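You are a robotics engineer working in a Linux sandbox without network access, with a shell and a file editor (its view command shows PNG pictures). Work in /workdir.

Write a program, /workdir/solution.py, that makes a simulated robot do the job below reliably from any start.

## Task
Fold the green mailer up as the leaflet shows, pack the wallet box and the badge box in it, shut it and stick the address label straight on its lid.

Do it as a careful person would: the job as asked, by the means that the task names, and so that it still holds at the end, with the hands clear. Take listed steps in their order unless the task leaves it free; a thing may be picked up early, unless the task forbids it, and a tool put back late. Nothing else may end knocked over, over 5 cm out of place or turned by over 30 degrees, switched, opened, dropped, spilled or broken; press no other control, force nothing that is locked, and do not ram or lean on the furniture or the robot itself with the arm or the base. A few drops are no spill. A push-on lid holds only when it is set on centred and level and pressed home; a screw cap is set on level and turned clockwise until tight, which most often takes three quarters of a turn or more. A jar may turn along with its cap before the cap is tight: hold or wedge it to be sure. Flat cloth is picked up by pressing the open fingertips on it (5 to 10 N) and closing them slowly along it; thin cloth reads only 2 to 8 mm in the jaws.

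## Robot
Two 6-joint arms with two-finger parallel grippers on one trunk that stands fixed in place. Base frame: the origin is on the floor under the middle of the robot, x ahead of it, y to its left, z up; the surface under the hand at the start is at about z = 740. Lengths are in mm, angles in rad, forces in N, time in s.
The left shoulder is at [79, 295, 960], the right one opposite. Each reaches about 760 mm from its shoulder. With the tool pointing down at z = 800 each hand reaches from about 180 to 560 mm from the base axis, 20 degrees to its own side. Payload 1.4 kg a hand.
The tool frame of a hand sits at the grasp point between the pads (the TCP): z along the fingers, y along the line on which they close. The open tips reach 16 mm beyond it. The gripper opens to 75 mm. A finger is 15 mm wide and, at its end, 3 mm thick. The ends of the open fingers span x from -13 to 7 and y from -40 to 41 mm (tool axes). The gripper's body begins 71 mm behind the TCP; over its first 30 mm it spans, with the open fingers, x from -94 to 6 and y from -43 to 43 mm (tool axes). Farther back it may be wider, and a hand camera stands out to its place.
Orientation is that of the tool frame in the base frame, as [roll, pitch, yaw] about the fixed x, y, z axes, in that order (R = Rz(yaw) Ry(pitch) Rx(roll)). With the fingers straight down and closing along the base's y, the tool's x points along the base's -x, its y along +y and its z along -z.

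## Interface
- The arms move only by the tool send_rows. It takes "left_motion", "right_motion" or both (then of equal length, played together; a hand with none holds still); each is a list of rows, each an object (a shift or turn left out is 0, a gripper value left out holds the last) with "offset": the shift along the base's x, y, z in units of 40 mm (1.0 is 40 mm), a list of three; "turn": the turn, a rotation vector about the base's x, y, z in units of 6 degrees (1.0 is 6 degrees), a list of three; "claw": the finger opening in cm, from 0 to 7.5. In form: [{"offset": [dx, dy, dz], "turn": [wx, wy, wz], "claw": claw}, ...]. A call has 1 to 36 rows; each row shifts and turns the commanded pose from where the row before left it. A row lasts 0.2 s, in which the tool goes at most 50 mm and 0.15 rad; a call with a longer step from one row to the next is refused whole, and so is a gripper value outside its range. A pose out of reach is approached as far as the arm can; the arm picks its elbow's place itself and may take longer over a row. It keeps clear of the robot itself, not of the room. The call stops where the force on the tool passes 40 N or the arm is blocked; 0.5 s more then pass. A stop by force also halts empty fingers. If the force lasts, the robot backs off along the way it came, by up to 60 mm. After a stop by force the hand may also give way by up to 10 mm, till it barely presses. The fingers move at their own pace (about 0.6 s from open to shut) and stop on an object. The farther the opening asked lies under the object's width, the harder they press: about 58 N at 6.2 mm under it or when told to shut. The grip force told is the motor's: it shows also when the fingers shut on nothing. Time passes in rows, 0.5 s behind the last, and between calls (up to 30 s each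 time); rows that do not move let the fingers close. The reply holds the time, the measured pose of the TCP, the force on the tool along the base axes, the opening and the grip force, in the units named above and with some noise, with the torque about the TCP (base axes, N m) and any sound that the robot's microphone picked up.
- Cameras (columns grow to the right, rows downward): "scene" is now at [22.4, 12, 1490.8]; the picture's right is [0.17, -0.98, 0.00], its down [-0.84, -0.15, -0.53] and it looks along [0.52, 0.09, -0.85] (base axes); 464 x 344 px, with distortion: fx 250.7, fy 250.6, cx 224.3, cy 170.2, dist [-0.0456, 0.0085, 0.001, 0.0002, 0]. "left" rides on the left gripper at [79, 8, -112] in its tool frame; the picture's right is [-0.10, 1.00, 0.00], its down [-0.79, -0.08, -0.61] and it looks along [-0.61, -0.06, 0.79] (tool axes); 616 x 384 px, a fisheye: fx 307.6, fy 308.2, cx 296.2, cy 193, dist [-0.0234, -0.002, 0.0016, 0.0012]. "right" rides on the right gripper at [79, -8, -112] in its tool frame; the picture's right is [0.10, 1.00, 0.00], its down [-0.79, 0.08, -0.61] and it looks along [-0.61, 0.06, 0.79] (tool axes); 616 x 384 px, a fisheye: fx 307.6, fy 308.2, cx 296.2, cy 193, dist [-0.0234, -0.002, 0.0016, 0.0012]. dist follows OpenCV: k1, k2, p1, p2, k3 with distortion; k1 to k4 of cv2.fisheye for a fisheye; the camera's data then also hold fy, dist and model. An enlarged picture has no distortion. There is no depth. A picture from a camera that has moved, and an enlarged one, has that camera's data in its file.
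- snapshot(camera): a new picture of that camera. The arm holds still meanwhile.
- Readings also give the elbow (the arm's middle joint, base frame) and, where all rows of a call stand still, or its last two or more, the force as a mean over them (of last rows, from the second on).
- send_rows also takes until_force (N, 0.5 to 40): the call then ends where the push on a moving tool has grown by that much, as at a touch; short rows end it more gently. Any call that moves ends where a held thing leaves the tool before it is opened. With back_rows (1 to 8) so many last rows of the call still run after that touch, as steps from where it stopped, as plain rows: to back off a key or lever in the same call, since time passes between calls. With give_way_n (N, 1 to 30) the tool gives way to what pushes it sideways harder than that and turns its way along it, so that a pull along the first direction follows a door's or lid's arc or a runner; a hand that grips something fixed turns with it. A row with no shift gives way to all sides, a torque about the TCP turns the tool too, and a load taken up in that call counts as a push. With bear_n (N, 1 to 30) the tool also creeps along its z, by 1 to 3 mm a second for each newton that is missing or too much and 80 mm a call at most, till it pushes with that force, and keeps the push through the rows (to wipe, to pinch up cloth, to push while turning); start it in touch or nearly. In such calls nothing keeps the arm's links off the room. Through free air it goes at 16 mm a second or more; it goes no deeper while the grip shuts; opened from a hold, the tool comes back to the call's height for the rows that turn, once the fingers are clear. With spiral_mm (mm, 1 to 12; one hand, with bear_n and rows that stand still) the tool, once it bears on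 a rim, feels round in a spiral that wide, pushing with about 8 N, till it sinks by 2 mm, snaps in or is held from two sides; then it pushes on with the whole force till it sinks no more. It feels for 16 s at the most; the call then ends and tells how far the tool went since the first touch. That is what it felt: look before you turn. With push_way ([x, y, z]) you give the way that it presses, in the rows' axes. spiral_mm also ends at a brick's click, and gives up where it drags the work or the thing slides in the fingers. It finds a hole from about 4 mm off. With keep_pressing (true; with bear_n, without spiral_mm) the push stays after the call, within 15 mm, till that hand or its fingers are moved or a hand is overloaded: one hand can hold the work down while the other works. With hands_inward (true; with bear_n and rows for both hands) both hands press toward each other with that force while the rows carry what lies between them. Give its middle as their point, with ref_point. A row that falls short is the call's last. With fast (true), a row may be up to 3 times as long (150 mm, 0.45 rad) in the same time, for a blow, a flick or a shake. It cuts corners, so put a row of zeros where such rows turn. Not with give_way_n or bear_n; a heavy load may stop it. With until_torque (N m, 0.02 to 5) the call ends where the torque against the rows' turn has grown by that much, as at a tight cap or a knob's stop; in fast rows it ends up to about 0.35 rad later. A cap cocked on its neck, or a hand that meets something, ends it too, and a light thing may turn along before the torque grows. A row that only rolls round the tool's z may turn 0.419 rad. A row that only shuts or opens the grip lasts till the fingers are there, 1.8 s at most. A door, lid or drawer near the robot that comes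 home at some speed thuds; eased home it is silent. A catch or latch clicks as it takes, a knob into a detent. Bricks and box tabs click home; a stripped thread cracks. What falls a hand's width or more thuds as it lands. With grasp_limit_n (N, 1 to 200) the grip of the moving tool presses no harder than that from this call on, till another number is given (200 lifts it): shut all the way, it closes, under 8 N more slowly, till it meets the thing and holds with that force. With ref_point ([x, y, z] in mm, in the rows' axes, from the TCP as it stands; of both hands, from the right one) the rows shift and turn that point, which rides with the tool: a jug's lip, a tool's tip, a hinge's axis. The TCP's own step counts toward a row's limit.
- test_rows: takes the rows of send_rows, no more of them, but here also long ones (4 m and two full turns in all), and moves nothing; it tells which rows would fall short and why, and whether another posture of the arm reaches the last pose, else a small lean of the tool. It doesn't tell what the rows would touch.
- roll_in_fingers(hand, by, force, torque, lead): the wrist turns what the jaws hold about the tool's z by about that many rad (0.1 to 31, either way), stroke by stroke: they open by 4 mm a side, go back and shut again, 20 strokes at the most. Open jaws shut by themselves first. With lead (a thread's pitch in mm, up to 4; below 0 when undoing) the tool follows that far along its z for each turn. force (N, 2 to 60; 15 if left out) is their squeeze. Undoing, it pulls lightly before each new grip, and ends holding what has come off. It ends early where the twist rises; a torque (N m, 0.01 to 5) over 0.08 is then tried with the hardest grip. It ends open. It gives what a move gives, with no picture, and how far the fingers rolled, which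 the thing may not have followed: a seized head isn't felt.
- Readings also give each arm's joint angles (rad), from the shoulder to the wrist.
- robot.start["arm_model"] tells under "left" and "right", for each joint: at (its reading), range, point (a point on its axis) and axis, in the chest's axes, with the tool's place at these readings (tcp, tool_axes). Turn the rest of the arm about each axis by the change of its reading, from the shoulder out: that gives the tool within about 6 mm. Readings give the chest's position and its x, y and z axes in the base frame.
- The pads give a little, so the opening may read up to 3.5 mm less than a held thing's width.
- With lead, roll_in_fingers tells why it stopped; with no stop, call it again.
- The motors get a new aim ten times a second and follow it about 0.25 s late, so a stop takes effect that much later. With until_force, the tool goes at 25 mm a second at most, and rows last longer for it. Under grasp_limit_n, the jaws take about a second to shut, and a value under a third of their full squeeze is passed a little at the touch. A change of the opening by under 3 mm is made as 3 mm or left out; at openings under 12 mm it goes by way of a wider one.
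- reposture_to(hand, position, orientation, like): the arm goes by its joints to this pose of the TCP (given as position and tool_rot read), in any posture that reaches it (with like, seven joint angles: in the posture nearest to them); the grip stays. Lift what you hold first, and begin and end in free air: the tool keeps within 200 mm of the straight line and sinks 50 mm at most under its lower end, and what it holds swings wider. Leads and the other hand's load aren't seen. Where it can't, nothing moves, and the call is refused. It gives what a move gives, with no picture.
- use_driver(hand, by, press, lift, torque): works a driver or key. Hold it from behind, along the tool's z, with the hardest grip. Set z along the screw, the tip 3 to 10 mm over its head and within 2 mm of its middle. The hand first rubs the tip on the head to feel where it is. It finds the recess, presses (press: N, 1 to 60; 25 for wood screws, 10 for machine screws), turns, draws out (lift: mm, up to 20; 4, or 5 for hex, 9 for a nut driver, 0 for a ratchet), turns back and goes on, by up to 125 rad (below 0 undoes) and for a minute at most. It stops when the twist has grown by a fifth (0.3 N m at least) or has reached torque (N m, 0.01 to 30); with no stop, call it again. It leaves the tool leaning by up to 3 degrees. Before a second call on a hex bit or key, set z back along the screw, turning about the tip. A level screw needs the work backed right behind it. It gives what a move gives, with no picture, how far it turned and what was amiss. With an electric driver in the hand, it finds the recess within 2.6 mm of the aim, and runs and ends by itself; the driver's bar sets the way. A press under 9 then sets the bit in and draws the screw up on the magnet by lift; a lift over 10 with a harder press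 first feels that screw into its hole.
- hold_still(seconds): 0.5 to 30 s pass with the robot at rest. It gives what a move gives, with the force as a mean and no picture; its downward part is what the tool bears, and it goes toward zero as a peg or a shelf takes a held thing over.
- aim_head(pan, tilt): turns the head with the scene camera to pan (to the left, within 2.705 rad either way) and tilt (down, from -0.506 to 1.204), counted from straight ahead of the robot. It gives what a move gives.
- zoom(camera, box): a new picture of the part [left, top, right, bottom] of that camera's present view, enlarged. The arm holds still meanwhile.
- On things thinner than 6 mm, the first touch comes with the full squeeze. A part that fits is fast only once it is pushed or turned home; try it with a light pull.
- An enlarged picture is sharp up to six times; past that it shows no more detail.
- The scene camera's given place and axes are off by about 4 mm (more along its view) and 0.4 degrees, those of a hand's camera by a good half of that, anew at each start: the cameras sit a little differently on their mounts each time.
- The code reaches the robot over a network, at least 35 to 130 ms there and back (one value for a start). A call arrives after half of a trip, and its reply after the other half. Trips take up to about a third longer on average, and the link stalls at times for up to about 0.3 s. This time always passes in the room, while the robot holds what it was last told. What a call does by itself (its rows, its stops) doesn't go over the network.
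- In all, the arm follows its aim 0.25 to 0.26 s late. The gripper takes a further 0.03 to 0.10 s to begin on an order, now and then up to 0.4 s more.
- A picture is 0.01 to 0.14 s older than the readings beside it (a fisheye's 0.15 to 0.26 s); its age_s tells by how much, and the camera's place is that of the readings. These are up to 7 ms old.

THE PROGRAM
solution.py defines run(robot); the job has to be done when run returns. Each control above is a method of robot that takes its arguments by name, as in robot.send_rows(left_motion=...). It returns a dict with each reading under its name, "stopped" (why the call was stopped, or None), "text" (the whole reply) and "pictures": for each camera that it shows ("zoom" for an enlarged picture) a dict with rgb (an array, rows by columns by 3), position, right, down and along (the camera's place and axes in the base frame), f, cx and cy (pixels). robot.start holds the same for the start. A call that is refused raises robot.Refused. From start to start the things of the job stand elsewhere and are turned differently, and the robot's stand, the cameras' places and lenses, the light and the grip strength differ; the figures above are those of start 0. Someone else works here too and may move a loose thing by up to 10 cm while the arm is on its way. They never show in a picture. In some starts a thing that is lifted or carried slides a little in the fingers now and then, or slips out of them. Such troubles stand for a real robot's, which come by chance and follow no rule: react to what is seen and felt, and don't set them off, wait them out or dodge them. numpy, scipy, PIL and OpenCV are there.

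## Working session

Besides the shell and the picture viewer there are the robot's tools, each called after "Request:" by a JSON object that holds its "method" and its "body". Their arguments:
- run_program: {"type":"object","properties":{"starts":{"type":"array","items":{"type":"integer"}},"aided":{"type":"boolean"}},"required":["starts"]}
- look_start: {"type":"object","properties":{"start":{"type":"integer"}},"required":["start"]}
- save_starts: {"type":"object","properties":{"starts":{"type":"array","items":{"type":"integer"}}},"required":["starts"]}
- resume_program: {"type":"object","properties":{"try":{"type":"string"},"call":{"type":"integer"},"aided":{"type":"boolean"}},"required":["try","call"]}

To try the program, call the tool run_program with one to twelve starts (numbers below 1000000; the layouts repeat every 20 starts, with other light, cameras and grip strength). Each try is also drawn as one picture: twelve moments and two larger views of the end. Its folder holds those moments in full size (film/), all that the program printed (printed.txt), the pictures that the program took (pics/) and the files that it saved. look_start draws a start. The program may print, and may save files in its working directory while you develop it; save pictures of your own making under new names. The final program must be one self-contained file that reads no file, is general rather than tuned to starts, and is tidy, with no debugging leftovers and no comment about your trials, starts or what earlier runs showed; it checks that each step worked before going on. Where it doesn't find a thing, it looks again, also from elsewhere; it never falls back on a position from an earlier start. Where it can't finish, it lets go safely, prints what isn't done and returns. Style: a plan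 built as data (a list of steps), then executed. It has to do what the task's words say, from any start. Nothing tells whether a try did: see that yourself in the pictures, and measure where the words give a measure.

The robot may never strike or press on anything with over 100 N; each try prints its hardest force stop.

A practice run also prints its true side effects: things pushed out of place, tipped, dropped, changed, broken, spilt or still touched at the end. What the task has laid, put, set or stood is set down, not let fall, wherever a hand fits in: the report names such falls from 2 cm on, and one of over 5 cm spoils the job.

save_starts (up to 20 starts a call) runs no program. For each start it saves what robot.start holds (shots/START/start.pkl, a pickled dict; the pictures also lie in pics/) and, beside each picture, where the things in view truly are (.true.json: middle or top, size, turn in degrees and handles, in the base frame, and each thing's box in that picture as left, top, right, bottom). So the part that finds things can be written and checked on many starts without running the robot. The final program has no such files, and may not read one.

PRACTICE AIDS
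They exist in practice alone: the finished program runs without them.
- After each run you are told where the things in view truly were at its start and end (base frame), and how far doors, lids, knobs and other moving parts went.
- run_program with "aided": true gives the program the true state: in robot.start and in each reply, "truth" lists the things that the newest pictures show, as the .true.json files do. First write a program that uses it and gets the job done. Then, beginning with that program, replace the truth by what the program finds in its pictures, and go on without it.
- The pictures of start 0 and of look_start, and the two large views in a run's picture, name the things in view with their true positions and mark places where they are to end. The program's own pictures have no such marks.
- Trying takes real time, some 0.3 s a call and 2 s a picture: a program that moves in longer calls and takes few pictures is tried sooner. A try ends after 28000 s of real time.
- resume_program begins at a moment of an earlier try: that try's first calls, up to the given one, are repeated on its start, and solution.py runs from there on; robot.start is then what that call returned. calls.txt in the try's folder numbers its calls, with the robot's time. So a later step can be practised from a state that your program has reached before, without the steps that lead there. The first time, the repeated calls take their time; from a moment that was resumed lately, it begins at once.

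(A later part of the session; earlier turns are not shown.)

Request:
{"method": "run_program", "body": {"starts": [0,2,5,8,10,16], "aided": true}}

```text
start 0: the program crashed; ended at 0 s after 0 calls; force stops 0; side effects: none; picture: runs/087_start0/film.png
truly, at the start (base frame, mm): green mailer middle [420.0, 78.0, 741.0], turned -69.0 degrees; wallet box middle [583.0, 266.0, 751.0], turned -171.0 degrees; green mailer inside top [424.0, 80.0, 743.0], turned -69.0 degrees; badge box middle [429.0, 450.0, 748.0], turned -175.0 degrees; address label middle [433.0, -249.0, 815.0], turned -88.0 degrees; green mailer left wall top middle [367.0, 214.0, 741.0], turned to -0.0 degrees (shut 90.0, open 0.0); green mailer left inner wall middle [356.0, 244.0, 741.0], turned to -0.0 degrees (shut 90.0, open 0.0); green mailer left outer wall middle [379.0, 184.0, 741.0], turned to 0.0 degrees (shut 90.0, open 0.0); green mailer left front ear middle [309.0, 145.0, 741.0], turned to -0.0 degrees (shut 90.0, open 0.0); green mailer front wall middle [345.0, 49.0, 741.0], turned to 0.0 degrees (shut 90.0, open 0.0); green mailer left back ear middle [457.0, 202.0, 741.0], turned to 0.0 degrees (shut 90.0, open 0.0); green mailer right front ear middle [382.0, -46.0, 741.0], turned to -0.0 degrees (shut 90.0, open 0.0); green mailer back wall middle [496.0, 107.0, 741.0], turned to -0.0 degrees (shut 90.0, open 0.0); green mailer left lid wing middle [536.0, 223.0, 741.0], turned to -0.0 degrees (shut 90.0, open 0.0); green mailer right outer wall middle [460.0, -27.0, 741.0], turned to -0.0 degrees (shut 90.0, open 0.0); green mailer right wall top middle [472.0, -58.0, 741.0], turned to -0.0 degrees (shut 90.0, open 0.0)
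truly, at the end (base frame, mm): green mailer middle [420.0, 78.0, 741.0], turned -69.0 degrees; wallet box middle [583.0, 266.0, 751.0], turned -171.0 degrees; green mailer inside top [424.0, 80.0, 743.0], turned -69.0 degrees; badge box middle [429.0, 450.0, 748.0], turned -175.0 degrees; address label middle [433.0, -249.0, 815.0], turned -88.0 degrees; green mailer left wall top middle [367.0, 214.0, 741.0], turned to -0.0 degrees (shut 90.0, open 0.0); green mailer left inner wall middle [356.0, 244.0, 741.0], turned to -0.0 degrees (shut 90.0, open 0.0); green mailer left outer wall middle [379.0, 184.0, 741.0], turned to 0.0 degrees (shut 90.0, open 0.0); green mailer left front ear middle [309.0, 145.0, 741.0], turned to -0.0 degrees (shut 90.0, open 0.0); green mailer front wall middle [345.0, 49.0, 741.0], turned to 0.0 degrees (shut 90.0, open 0.0); green mailer left back ear middle [457.0, 202.0, 741.0], turned to 0.0 degrees (shut 90.0, open 0.0); green mailer right front ear middle [382.0, -46.0, 741.0], turned to -0.0 degrees (shut 90.0, open 0.0); green mailer back wall middle [496.0, 107.0, 741.0], turned to -0.0 degrees (shut 90.0, open 0.0); green mailer left lid wing middle [536.0, 223.0, 741.0], turned to -0.0 degrees (shut 90.0, open 0.0); green mailer right outer wall middle [460.0, -27.0, 741.0], turned to -0.0 degrees (shut 90.0, open 0.0); green mailer right wall top middle [472.0, -58.0, 741.0], turned to -0.0 degrees (shut 90.0, open 0.0)
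truly, parts that move: green mailer left wall top turns from 90 (shut) to 0 (open) degrees: -0 at the start, -0 to -0 on the way, -0 at the end; green mailer left inner wall turns from 90 (shut) to 0 (open) degrees: -0 at the start, -0 to -0 on the way, -0 at the end; green mailer left outer wall turns from 90 (shut) to 0 (open) degrees: 0 at the start, 0 to 0 on the way, 0 at the end; green mailer left front ear turns from 90 (shut) to 0 (open) degrees: -0 at the start, -0 to -0 on the way, -0 at the end; green mailer front wall turns from 90 (shut) to 0 (open) degrees: 0 at the start, 0 to 0 on the way, 0 at the end; green mailer left back ear turns from 90 (shut) to 0 (open) degrees: 0 at the start, 0 to 0 on the way, 0 at the end; green mailer right front ear turns from 90 (shut) to 0 (open) degrees: -0 at the start, -0 to -0 on the way, -0 at the end; green mailer back wall turns from 90 (shut) to 0 (open) degrees: -0 at the start, -0 to -0 on the way, -0 at the end
Traceback (most recent call last):
  File "solution.py", line 2490, in run
    def run(robot): go(robot)
                    ~~^^^^^^^
  File "solution.py", line 2458, in go
    try: execute(h,PLAN); print('DONE')
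         ~~~~~~~^^^^^^^^
  File "solution.py", line 2308, in execute
    if attempt(hands, step):
       ~~~~~~~^^^^^^^^^^^^^
  File "solution.py", line 2446, in attempt
    log('==',R.calls,step.what,f"t{R.last.get('clock',0):.0f} cpu{time.process_time():.0f}")
    ~~~^^^^^^^^^^^^^^^^^^^^^^^^^^^^^^^^^^^^^^^^^^^^^^^^^^^^^^^^^^^^^^^^^^^^^^^^^^^^^^^^^^^^^
  File "solution.py", line 2328, in log
    print(*a, file=LOG)
    ~~~~~^^^^^^^^^^^^^^
TypeError: print() got an unexpected keyword argument 'file'

start 2: the program crashed; ended at 0 s after 0 calls; force stops 0; side effects: none; picture: runs/087_start2/film.png
truly, at the start (base frame, mm): green mailer middle [255.0, -146.0, 741.0], turned -81.0 degrees; wallet box middle [357.0, 123.0, 749.0], turned 59.0 degrees; green mailer inside top [259.0, -146.0, 743.0], turned -81.0 degrees; badge box middle [496.0, 209.0, 748.0], turned -73.0 degrees; address label middle [243.0, -499.0, 815.0], turned -51.0 degrees; green mailer right outer wall middle [273.0, -258.0, 741.0], turned to -0.0 degrees (shut 90.0, open 0.0); green mailer right wall top middle [278.0, -290.0, 741.0], turned to -0.0 degrees (shut 90.0, open 0.0); green mailer left wall top middle [231.0, -2.0, 741.0], turned to -0.0 degrees (shut 90.0, open 0.0); green mailer left inner wall middle [226.0, 29.0, 741.0], turned to -0.0 degrees (shut 90.0, open 0.0); green mailer left back ear middle [317.0, -32.0, 741.0], turned to 0.0 degrees (shut 90.0, open 0.0); green mailer left outer wall middle [236.0, -35.0, 741.0], turned to -0.0 degrees (shut 90.0, open 0.0); green mailer right back ear middle [350.0, -234.0, 741.0], turned to 0.0 degrees (shut 90.0, open 0.0); green mailer right inner wall middle [283.0, -322.0, 741.0], turned to -0.0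 degrees (shut 90.0, open 0.0); green mailer right front ear middle [193.0, -260.0, 741.0], turned to -0.0 degrees (shut 90.0, open 0.0); green mailer left lid wing middle [398.0, -28.0, 741.0], turned to 0.0 degrees (shut 90.0, open 0.0); green mailer back wall middle [335.0, -133.0, 741.0], turned to -0.0 degrees (shut 90.0, open 0.0)
truly, at the end (base frame, mm): green mailer middle [255.0, -146.0, 741.0], turned -81.0 degrees; wallet box middle [357.0, 123.0, 749.0], turned 59.0 degrees; green mailer inside top [259.0, -146.0, 743.0], turned -81.0 degrees; badge box middle [496.0, 209.0, 748.0], turned -73.0 degrees; address label middle [243.0, -499.0, 815.0], turned -51.0 degrees; green mailer right outer wall middle [273.0, -258.0, 741.0], turned to -0.0 degrees (shut 90.0, open 0.0); green mailer right wall top middle [278.0, -290.0, 741.0], turned to -0.0 degrees (shut 90.0, open 0.0); green mailer left wall top middle [231.0, -2.0, 741.0], turned to -0.0 degrees (shut 90.0, open 0.0); green mailer left inner wall middle [226.0, 29.0, 741.0], turned to -0.0 degrees (shut 90.0, open 0.0); green mailer left back ear middle [317.0, -32.0, 741.0], turned to 0.0 degrees (shut 90.0, open 0.0); green mailer left outer wall middle [236.0, -35.0, 741.0], turned to -0.0 degrees (shut 90.0, open 0.0); green mailer right back ear middle [350.0, -234.0, 741.0], turned to 0.0 degrees (shut 90.0, open 0.0); green mailer right inner wall middle [283.0, -322.0, 741.0], turned to -0.0 degrees (shut 90.0, open 0.0); green mailer right front ear middle [193.0, -260.0, 741.0], turned to -0.0 degrees (shut 90.0, open 0.0); green mailer left lid wing middle [398.0, -28.0, 741.0], turned to 0.0 degrees (shut 90.0, open 0.0); green mailer back wall middle [335.0, -133.0, 741.0], turned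 to -0.0 degrees (shut 90.0, open 0.0)
truly, parts that move: green mailer right outer wall turns from 90 (shut) to 0 (open) degrees: -0 at the start, -0 to -0 on the way, -0 at the end; green mailer right wall top turns from 90 (shut) to 0 (open) degrees: -0 at the start, -0 to -0 on the way, -0 at the end; green mailer left wall top turns from 90 (shut) to 0 (open) degrees: -0 at the start, -0 to -0 on the way, -0 at the end; green mailer left inner wall turns from 90 (shut) to 0 (open) degrees: -0 at the start, -0 to -0 on the way, -0 at the end; green mailer left back ear turns from 90 (shut) to 0 (open) degrees: 0 at the start, 0 to 0 on the way, 0 at the end; green mailer left outer wall turns from 90 (shut) to 0 (open) degrees: -0 at the start, -0 to -0 on the way, -0 at the end; green mailer right back ear turns from 90 (shut) to 0 (open) degrees: 0 at the start, 0 to 0 on the way, 0 at the end; green mailer right inner wall turns from 90 (shut) to 0 (open) degrees: -0 at the start, -0 to -0 on the way, -0 at the end
Traceback (most recent call last):
  File "solution.py", line 2490, in run
    def run(robot): go(robot)
                    ~~^^^^^^^
  File "solution.py", line 2458, in go
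    try: execute(h,PLAN); print('DONE')
         ~~~~~~~^^^^^^^^
  File "solution.py", line 2308, in execute
    if attempt(hands, step):
       ~~~~~~~^^^^^^^^^^^^^
  File "solution.py", line 2446, in attempt
    log('==',R.calls,step.what,f"t{R.last.get('clock',0):.0f} cpu{time.process_time():.0f}")
    ~~~^^^^^^^^^^^^^^^^^^^^^^^^^^^^^^^^^^^^^^^^^^^^^^^^^^^^^^^^^^^^^^^^^^^^^^^^^^^^^^^^^^^^^
  File "solution.py", line 2328, in log
    print(*a, file=LOG)
    ~~~~~^^^^^^^^^^^^^^
TypeError: print() got an unexpected keyword argument 'file'

start 5: the program crashed; ended at 0 s after 0 calls; force stops 0; side effects: none; picture: runs/087_start5/film.png
truly, at the start (base frame, mm): green mailer middle [334.0, 62.0, 741.0], turned -57.0 degrees; wallet box middle [323.0, 293.0, 749.0], turned 141.0 degrees; green mailer inside top [338.0, 64.0, 743.0], turned -57.0 degrees; badge box middle [627.0, 306.0, 748.0], turned -71.0 degrees; address label middle [329.0, -351.0, 815.0], turned -79.0 degrees; green mailer left back ear middle [346.0, 191.0, 741.0], turned to 0.0 degrees (shut 90.0, open 0.0); green mailer left lid wing middle [420.0, 227.0, 741.0], turned to 0.0 degrees (shut 90.0, open 0.0); green mailer left outer wall middle [274.0, 158.0, 741.0], turned to -0.0 degrees (shut 90.0, open 0.0); green mailer left wall top middle [256.0, 185.0, 741.0], turned to -0.0 degrees (shut 90.0, open 0.0); green mailer back wall middle [403.0, 106.0, 741.0], turned to -0.0 degrees (shut 90.0, open 0.0); green mailer left inner wall middle [239.0, 212.0, 741.0], turned to -0.0 degrees (shut 90.0, open 0.0); green mailer right front ear middle [322.0, -67.0, 741.0], turned to -0.0 degrees (shut 90.0, open 0.0); green mailer front wall middle [266.0, 19.0,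 741.0], turned to 0.0 degrees (shut 90.0, open 0.0); green mailer lid middle [470.0, 149.0, 741.0], turned to -0.0 degrees (shut 90.0, open 0.0); green mailer right outer wall middle [395.0, -33.0, 741.0], turned to -0.0 degrees (shut 90.0, open 0.0); green mailer left front ear middle [212.0, 106.0, 741.0], turned to -0.0 degrees (shut 90.0, open 0.0)
truly, at the end (base frame, mm): green mailer middle [334.0, 62.0, 741.0], turned -57.0 degrees; wallet box middle [323.0, 293.0, 749.0], turned 141.0 degrees; green mailer inside top [338.0, 64.0, 743.0], turned -57.0 degrees; badge box middle [627.0, 306.0, 748.0], turned -71.0 degrees; address label middle [329.0, -351.0, 815.0], turned -79.0 degrees; green mailer left back ear middle [346.0, 191.0, 741.0], turned to 0.0 degrees (shut 90.0, open 0.0); green mailer left lid wing middle [420.0, 227.0, 741.0], turned to 0.0 degrees (shut 90.0, open 0.0); green mailer left outer wall middle [274.0, 158.0, 741.0], turned to -0.0 degrees (shut 90.0, open 0.0); green mailer left wall top middle [256.0, 185.0, 741.0], turned to -0.0 degrees (shut 90.0, open 0.0); green mailer back wall middle [403.0, 106.0, 741.0], turned to -0.0 degrees (shut 90.0, open 0.0); green mailer left inner wall middle [239.0, 212.0, 741.0], turned to -0.0 degrees (shut 90.0, open 0.0); green mailer right front ear middle [322.0, -67.0, 741.0], turned to -0.0 degrees (shut 90.0, open 0.0); green mailer front wall middle [266.0, 19.0, 741.0], turned to 0.0 degrees (shut 90.0, open 0.0); green mailer lid middle [470.0, 149.0, 741.0], turned to -0.0 degrees (shut 90.0, open 0.0); green mailer right outer wall middle [395.0, -33.0, 741.0], turned to -0.0 degrees (shut 90.0, open 0.0); green mailer left front ear middle [212.0, 106.0, 741.0], turned to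 -0.0 degrees (shut 90.0, open 0.0)
truly, parts that move: green mailer left back ear turns from 90 (shut) to 0 (open) degrees: 0 at the start, 0 to 0 on the way, 0 at the end; green mailer left lid wing turns from 90 (shut) to 0 (open) degrees: 0 at the start, 0 to 0 on the way, 0 at the end; green mailer left outer wall turns from 90 (shut) to 0 (open) degrees: -0 at the start, -0 to -0 on the way, -0 at the end; green mailer left wall top turns from 90 (shut) to 0 (open) degrees: -0 at the start, -0 to -0 on the way, -0 at the end; green mailer back wall turns from 90 (shut) to 0 (open) degrees: -0 at the start, -0 to -0 on the way, -0 at the end; green mailer left inner wall turns from 90 (shut) to 0 (open) degrees: -0 at the start, -0 to -0 on the way, -0 at the end; green mailer right front ear turns from 90 (shut) to 0 (open) degrees: -0 at the start, -0 to -0 on the way, -0 at the end; green mailer front wall turns from 90 (shut) to 0 (open) degrees: 0 at the start, 0 to 0 on the way, 0 at the end
Traceback (most recent call last):
  File "solution.py", line 2490, in run
    def run(robot): go(robot)
                    ~~^^^^^^^
  File "solution.py", line 2458, in go
    try: execute(h,PLAN); print('DONE')
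         ~~~~~~~^^^^^^^^
  File "solution.py", line 2308, in execute
    if attempt(hands, step):
       ~~~~~~~^^^^^^^^^^^^^
  File "solution.py", line 2446, in attempt
    log('==',R.calls,step.what,f"t{R.last.get('clock',0):.0f} cpu{time.process_time():.0f}")
    ~~~^^^^^^^^^^^^^^^^^^^^^^^^^^^^^^^^^^^^^^^^^^^^^^^^^^^^^^^^^^^^^^^^^^^^^^^^^^^^^^^^^^^^^
  File "solution.py", line 2328, in log
    print(*a, file=LOG)
    ~~~~~^^^^^^^^^^^^^^
TypeError: print() got an unexpected keyword argument 'file'

start 8: the program crashed; ended at 0 s after 0 calls; force stops 0; side effects: none; picture: runs/087_start8/film.png
truly, at the start (base frame, mm): green mailer middle [450.0, 162.0, 741.0], turned -56.0 degrees; wallet box middle [477.0, 414.0, 749.0], turned 73.0 degrees; green mailer inside top [453.0, 164.0, 743.0], turned -56.0 degrees; badge box middle [601.0, 297.0, 751.0], turned 120.0 degrees; address label middle [551.0, -137.0, 815.0], turned -67.0 degrees; green mailer left inner wall middle [350.0, 310.0, 741.0], turned to 0.0 degrees (shut 90.0, open 0.0); green mailer left wall top middle [368.0, 283.0, 741.0], turned to 0.0 degrees (shut 90.0, open 0.0); green mailer left outer wall middle [387.0, 256.0, 741.0], turned to 0.0 degrees (shut 90.0, open 0.0); green mailer front wall middle [383.0, 117.0, 742.0], turned to -0.0 degrees (shut 90.0, open 0.0); green mailer right front ear middle [441.0, 33.0, 742.0], turned to -0.0 degrees (shut 90.0, open 0.0); green mailer left front ear middle [326.0, 203.0, 741.0], turned to -0.0 degrees (shut 90.0, open 0.0); green mailer left back ear middle [458.0, 292.0, 741.0], turned to 0.0 degrees (shut 90.0, open 0.0); green mailer left lid wing middle [531.0, 330.0, 741.0], turned to 0.0 degrees (shut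 90.0, open 0.0); green mailer right outer wall middle [513.0, 69.0, 741.0], turned to -0.0 degrees (shut 90.0, open 0.0); green mailer right wall top middle [531.0, 41.0, 741.0], turned to -0.0 degrees (shut 90.0, open 0.0); green mailer back wall middle [517.0, 208.0, 741.0], turned to -0.0 degrees (shut 90.0, open 0.0)
truly, at the end (base frame, mm): green mailer middle [450.0, 162.0, 741.0], turned -56.0 degrees; wallet box middle [477.0, 414.0, 749.0], turned 73.0 degrees; green mailer inside top [453.0, 164.0, 743.0], turned -56.0 degrees; badge box middle [601.0, 297.0, 751.0], turned 120.0 degrees; address label middle [551.0, -137.0, 815.0], turned -67.0 degrees; green mailer left inner wall middle [350.0, 310.0, 741.0], turned to 0.0 degrees (shut 90.0, open 0.0); green mailer left wall top middle [368.0, 283.0, 741.0], turned to 0.0 degrees (shut 90.0, open 0.0); green mailer left outer wall middle [387.0, 256.0, 741.0], turned to 0.0 degrees (shut 90.0, open 0.0); green mailer front wall middle [383.0, 117.0, 742.0], turned to -0.0 degrees (shut 90.0, open 0.0); green mailer right front ear middle [441.0, 33.0, 742.0], turned to -0.0 degrees (shut 90.0, open 0.0); green mailer left front ear middle [326.0, 203.0, 741.0], turned to -0.0 degrees (shut 90.0, open 0.0); green mailer left back ear middle [458.0, 292.0, 741.0], turned to 0.0 degrees (shut 90.0, open 0.0); green mailer left lid wing middle [531.0, 330.0, 741.0], turned to 0.0 degrees (shut 90.0, open 0.0); green mailer right outer wall middle [513.0, 69.0, 741.0], turned to -0.0 degrees (shut 90.0, open 0.0); green mailer right wall top middle [531.0, 41.0, 741.0], turned to -0.0 degrees (shut 90.0, open 0.0); green mailer back wall middle [517.0, 208.0, 741.0], turned to -0.0 degrees (shut 90.0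, open 0.0)
truly, parts that move: green mailer left inner wall turns from 90 (shut) to 0 (open) degrees: 0 at the start, 0 to 0 on the way, 0 at the end; green mailer left wall top turns from 90 (shut) to 0 (open) degrees: 0 at the start, 0 to 0 on the way, 0 at the end; green mailer left outer wall turns from 90 (shut) to 0 (open) degrees: 0 at the start, 0 to 0 on the way, 0 at the end; green mailer front wall turns from 90 (shut) to 0 (open) degrees: -0 at the start, -0 to -0 on the way, -0 at the end; green mailer right front ear turns from 90 (shut) to 0 (open) degrees: -0 at the start, -0 to -0 on the way, -0 at the end; green mailer left front ear turns from 90 (shut) to 0 (open) degrees: -0 at the start, -0 to -0 on the way, -0 at the end; green mailer left back ear turns from 90 (shut) to 0 (open) degrees: 0 at the start, 0 to 0 on the way, 0 at the end; green mailer left lid wing turns from 90 (shut) to 0 (open) degrees: 0 at the start, 0 to 0 on the way, 0 at the end
Traceback (most recent call last):
  File "solution.py", line 2490, in run
    def run(robot): go(robot)
                    ~~^^^^^^^
  File "solution.py", line 2458, in go
    try: execute(h,PLAN); print('DONE')
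         ~~~~~~~^^^^^^^^
  File "solution.py", line 2308, in execute
    if attempt(hands, step):
       ~~~~~~~^^^^^^^^^^^^^
  File "solution.py", line 2446, in attempt
    log('==',R.calls,step.what,f"t{R.last.get('clock',0):.0f} cpu{time.process_time():.0f}")
    ~~~^^^^^^^^^^^^^^^^^^^^^^^^^^^^^^^^^^^^^^^^^^^^^^^^^^^^^^^^^^^^^^^^^^^^^^^^^^^^^^^^^^^^^
  File "solution.py", line 2328, in log
    print(*a, file=LOG)
    ~~~~~^^^^^^^^^^^^^^
TypeError: print() got an unexpected keyword argument 'file'

start 10: the program crashed; ended at 0 s after 0 calls; force stops 0; side effects: none; picture: runs/087_start10/film.png
truly, at the start (base frame, mm): green mailer middle [395.0, 98.0, 741.0], turned -80.0 degrees; wallet box middle [462.0, 361.0, 749.0], turned -114.0 degrees; green mailer inside top [399.0, 99.0, 743.0], turned -80.0 degrees; badge box middle [577.0, 192.0, 751.0], turned 124.0 degrees; address label middle [536.0, -343.0, 815.0], turned -79.0 degrees; green mailer right front ear middle [334.0, -16.0, 742.0], turned to -0.0 degrees (shut 90.0, open 0.0); green mailer front wall middle [315.0, 84.0, 742.0], turned to -0.0 degrees (shut 90.0, open 0.0); green mailer right wall top middle [420.0, -45.0, 742.0], turned to -0.0 degrees (shut 90.0, open 0.0); green mailer right outer wall middle [414.0, -13.0, 742.0], turned to -0.0 degrees (shut 90.0, open 0.0); green mailer right inner wall middle [425.0, -77.0, 742.0], turned to -0.0 degrees (shut 90.0, open 0.0); green mailer right back ear middle [491.0, 11.0, 741.0], turned to 0.0 degrees (shut 90.0, open 0.0); green mailer left front ear middle [299.0, 186.0, 741.0], turned to -0.0 degrees (shut 90.0, open 0.0); green mailer back wall middle [475.0, 112.0, 741.0], turned to -0.0 degrees (shut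 90.0, open 0.0); green mailer left outer wall middle [375.0, 210.0, 741.0], turned to 0.0 degrees (shut 90.0, open 0.0); green mailer left inner wall middle [364.0, 274.0, 741.0], turned to -0.0 degrees (shut 90.0, open 0.0); green mailer left wall top middle [370.0, 242.0, 741.0], turned to -0.0 degrees (shut 90.0, open 0.0)
truly, at the end (base frame, mm): green mailer middle [395.0, 98.0, 741.0], turned -80.0 degrees; wallet box middle [462.0, 361.0, 749.0], turned -114.0 degrees; green mailer inside top [399.0, 99.0, 743.0], turned -80.0 degrees; badge box middle [577.0, 192.0, 751.0], turned 124.0 degrees; address label middle [536.0, -343.0, 815.0], turned -79.0 degrees; green mailer right front ear middle [334.0, -16.0, 742.0], turned to -0.0 degrees (shut 90.0, open 0.0); green mailer front wall middle [315.0, 84.0, 742.0], turned to -0.0 degrees (shut 90.0, open 0.0); green mailer right wall top middle [420.0, -45.0, 742.0], turned to -0.0 degrees (shut 90.0, open 0.0); green mailer right outer wall middle [414.0, -13.0, 742.0], turned to -0.0 degrees (shut 90.0, open 0.0); green mailer right inner wall middle [425.0, -77.0, 742.0], turned to -0.0 degrees (shut 90.0, open 0.0); green mailer right back ear middle [491.0, 11.0, 741.0], turned to 0.0 degrees (shut 90.0, open 0.0); green mailer left front ear middle [299.0, 186.0, 741.0], turned to -0.0 degrees (shut 90.0, open 0.0); green mailer back wall middle [475.0, 112.0, 741.0], turned to -0.0 degrees (shut 90.0, open 0.0); green mailer left outer wall middle [375.0, 210.0, 741.0], turned to 0.0 degrees (shut 90.0, open 0.0); green mailer left inner wall middle [364.0, 274.0, 741.0], turned to -0.0 degrees (shut 90.0, open 0.0); green mailer left wall top middle [370.0, 242.0, 741.0], turned to -0.0 degrees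 (shut 90.0, open 0.0)
truly, parts that move: green mailer right front ear turns from 90 (shut) to 0 (open) degrees: -0 at the start, -0 to -0 on the way, -0 at the end; green mailer front wall turns from 90 (shut) to 0 (open) degrees: -0 at the start, -0 to -0 on the way, -0 at the end; green mailer right wall top turns from 90 (shut) to 0 (open) degrees: -0 at the start, -0 to -0 on the way, -0 at the end; green mailer right outer wall turns from 90 (shut) to 0 (open) degrees: -0 at the start, -0 to -0 on the way, -0 at the end; green mailer right inner wall turns from 90 (shut) to 0 (open) degrees: -0 at the start, -0 to -0 on the way, -0 at the end; green mailer right back ear turns from 90 (shut) to 0 (open) degrees: 0 at the start, 0 to 0 on the way, 0 at the end; green mailer left front ear turns from 90 (shut) to 0 (open) degrees: -0 at the start, -0 to -0 on the way, -0 at the end; green mailer back wall turns from 90 (shut) to 0 (open) degrees: -0 at the start, -0 to -0 on the way, -0 at the end
Traceback (most recent call last):
  File "solution.py", line 2490, in run
    def run(robot): go(robot)
                    ~~^^^^^^^
  File "solution.py", line 2458, in go
    try: execute(h,PLAN); print('DONE')
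         ~~~~~~~^^^^^^^^
  File "solution.py", line 2308, in execute
    if attempt(hands, step):
       ~~~~~~~^^^^^^^^^^^^^
  File "solution.py", line 2446, in attempt
    log('==',R.calls,step.what,f"t{R.last.get('clock',0):.0f} cpu{time.process_time():.0f}")
    ~~~^^^^^^^^^^^^^^^^^^^^^^^^^^^^^^^^^^^^^^^^^^^^^^^^^^^^^^^^^^^^^^^^^^^^^^^^^^^^^^^^^^^^^
  File "solution.py", line 2328, in log
    print(*a, file=LOG)
    ~~~~~^^^^^^^^^^^^^^
TypeError: print() got an unexpected keyword argument 'file'

start 16: the program crashed; ended at 0 s after 0 calls; force stops 0; side effects: none; picture: runs/087_start16/film.png
truly, at the start (base frame, mm): green mailer middle [437.0, 49.0, 742.0], turned -114.0 degrees; wallet box middle [462.0, 264.0, 751.0], turned -164.0 degrees; green mailer inside top [441.0, 47.0, 743.0], turned -114.0 degrees; badge box middle [647.0, 156.0, 748.0], turned 110.0 degrees; address label middle [406.0, -373.0, 815.0], turned -111.0 degrees; green mailer right inner wall middle [365.0, -114.0, 742.0], turned to -0.0 degrees (shut 90.0, open 0.0); green mailer right wall top middle [378.0, -85.0, 742.0], turned to -0.0 degrees (shut 90.0, open 0.0); green mailer right outer wall middle [391.0, -55.0, 742.0], turned to -0.0 degrees (shut 90.0, open 0.0); green mailer right front ear middle [323.0, -13.0, 742.0], turned to 0.0 degrees (shut 90.0, open 0.0); green mailer front wall middle [363.0, 81.0, 742.0], turned to 0.0 degrees (shut 90.0, open 0.0); green mailer right back ear middle [469.0, -77.0, 742.0], turned to -0.0 degrees (shut 90.0, open 0.0); green mailer left front ear middle [405.0, 175.0, 742.0], turned to -0.0 degrees (shut 90.0, open 0.0); green mailer left outer wall middle [482.0, 152.0, 742.0], turned to 0.0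 degrees (shut 90.0, open 0.0); green mailer right lid wing middle [546.0, -101.0, 742.0], turned to 0.0 degrees (shut 90.0, open 0.0); green mailer left wall top middle [496.0, 182.0, 742.0], turned to -0.0 degrees (shut 90.0, open 0.0); label feeder middle [444.0, -388.0, 777.0], turned -111.0 degrees
truly, at the end (base frame, mm): green mailer middle [437.0, 49.0, 742.0], turned -114.0 degrees; wallet box middle [462.0, 264.0, 751.0], turned -164.0 degrees; green mailer inside top [441.0, 47.0, 743.0], turned -114.0 degrees; badge box middle [647.0, 156.0, 748.0], turned 110.0 degrees; address label middle [406.0, -373.0, 815.0], turned -111.0 degrees; green mailer right inner wall middle [365.0, -114.0, 742.0], turned to -0.0 degrees (shut 90.0, open 0.0); green mailer right wall top middle [378.0, -85.0, 742.0], turned to -0.0 degrees (shut 90.0, open 0.0); green mailer right outer wall middle [391.0, -55.0, 742.0], turned to -0.0 degrees (shut 90.0, open 0.0); green mailer right front ear middle [323.0, -13.0, 742.0], turned to 0.0 degrees (shut 90.0, open 0.0); green mailer front wall middle [363.0, 81.0, 742.0], turned to 0.0 degrees (shut 90.0, open 0.0); green mailer right back ear middle [469.0, -77.0, 742.0], turned to -0.0 degrees (shut 90.0, open 0.0); green mailer left front ear middle [405.0, 175.0, 742.0], turned to -0.0 degrees (shut 90.0, open 0.0); green mailer left outer wall middle [482.0, 152.0, 742.0], turned to 0.0 degrees (shut 90.0, open 0.0); green mailer right lid wing middle [546.0, -101.0, 742.0], turned to 0.0 degrees (shut 90.0, open 0.0); green mailer left wall top middle [496.0, 182.0, 742.0], turned to -0.0 degrees (shut 90.0, open 0.0); label feeder middle [444.0, -388.0, 777.0], turned -111.0 degrees
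truly, parts that move: green mailer right inner wall turns from 90 (shut) to 0 (open) degrees: -0 at the start, -0 to -0 on the way, -0 at the end; green mailer right wall top turns from 90 (shut) to 0 (open) degrees: -0 at the start, -0 to -0 on the way, -0 at the end; green mailer right outer wall turns from 90 (shut) to 0 (open) degrees: -0 at the start, -0 to -0 on the way, -0 at the end; green mailer right front ear turns from 90 (shut) to 0 (open) degrees: 0 at the start, 0 to 0 on the way, 0 at the end; green mailer front wall turns from 90 (shut) to 0 (open) degrees: 0 at the start, 0 to 0 on the way, 0 at the end; green mailer right back ear turns from 90 (shut) to 0 (open) degrees: -0 at the start, -0 to -0 on the way, -0 at the end; green mailer left front ear turns from 90 (shut) to 0 (open) degrees: -0 at the start, -0 to -0 on the way, -0 at the end; green mailer left outer wall turns from 90 (shut) to 0 (open) degrees: 0 at the start, 0 to 0 on the way, 0 at the end
Traceback (most recent call last):
  File "solution.py", line 2490, in run
    def run(robot): go(robot)
                    ~~^^^^^^^
  File "solution.py", line 2458, in go
    try: execute(h,PLAN); print('DONE')
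         ~~~~~~~^^^^^^^^
  File "solution.py", line 2308, in execute
    if attempt(hands, step):
       ~~~~~~~^^^^^^^^^^^^^
  File "solution.py", line 2446, in attempt
    log('==',R.calls,step.what,f"t{R.last.get('clock',0):.0f} cpu{time.process_time():.0f}")
    ~~~^^^^^^^^^^^^^^^^^^^^^^^^^^^^^^^^^^^^^^^^^^^^^^^^^^^^^^^^^^^^^^^^^^^^^^^^^^^^^^^^^^^^^
  File "solution.py", line 2328, in log
    print(*a, file=LOG)
    ~~~~~^^^^^^^^^^^^^^
TypeError: print() got an unexpected keyword argument 'file'
```

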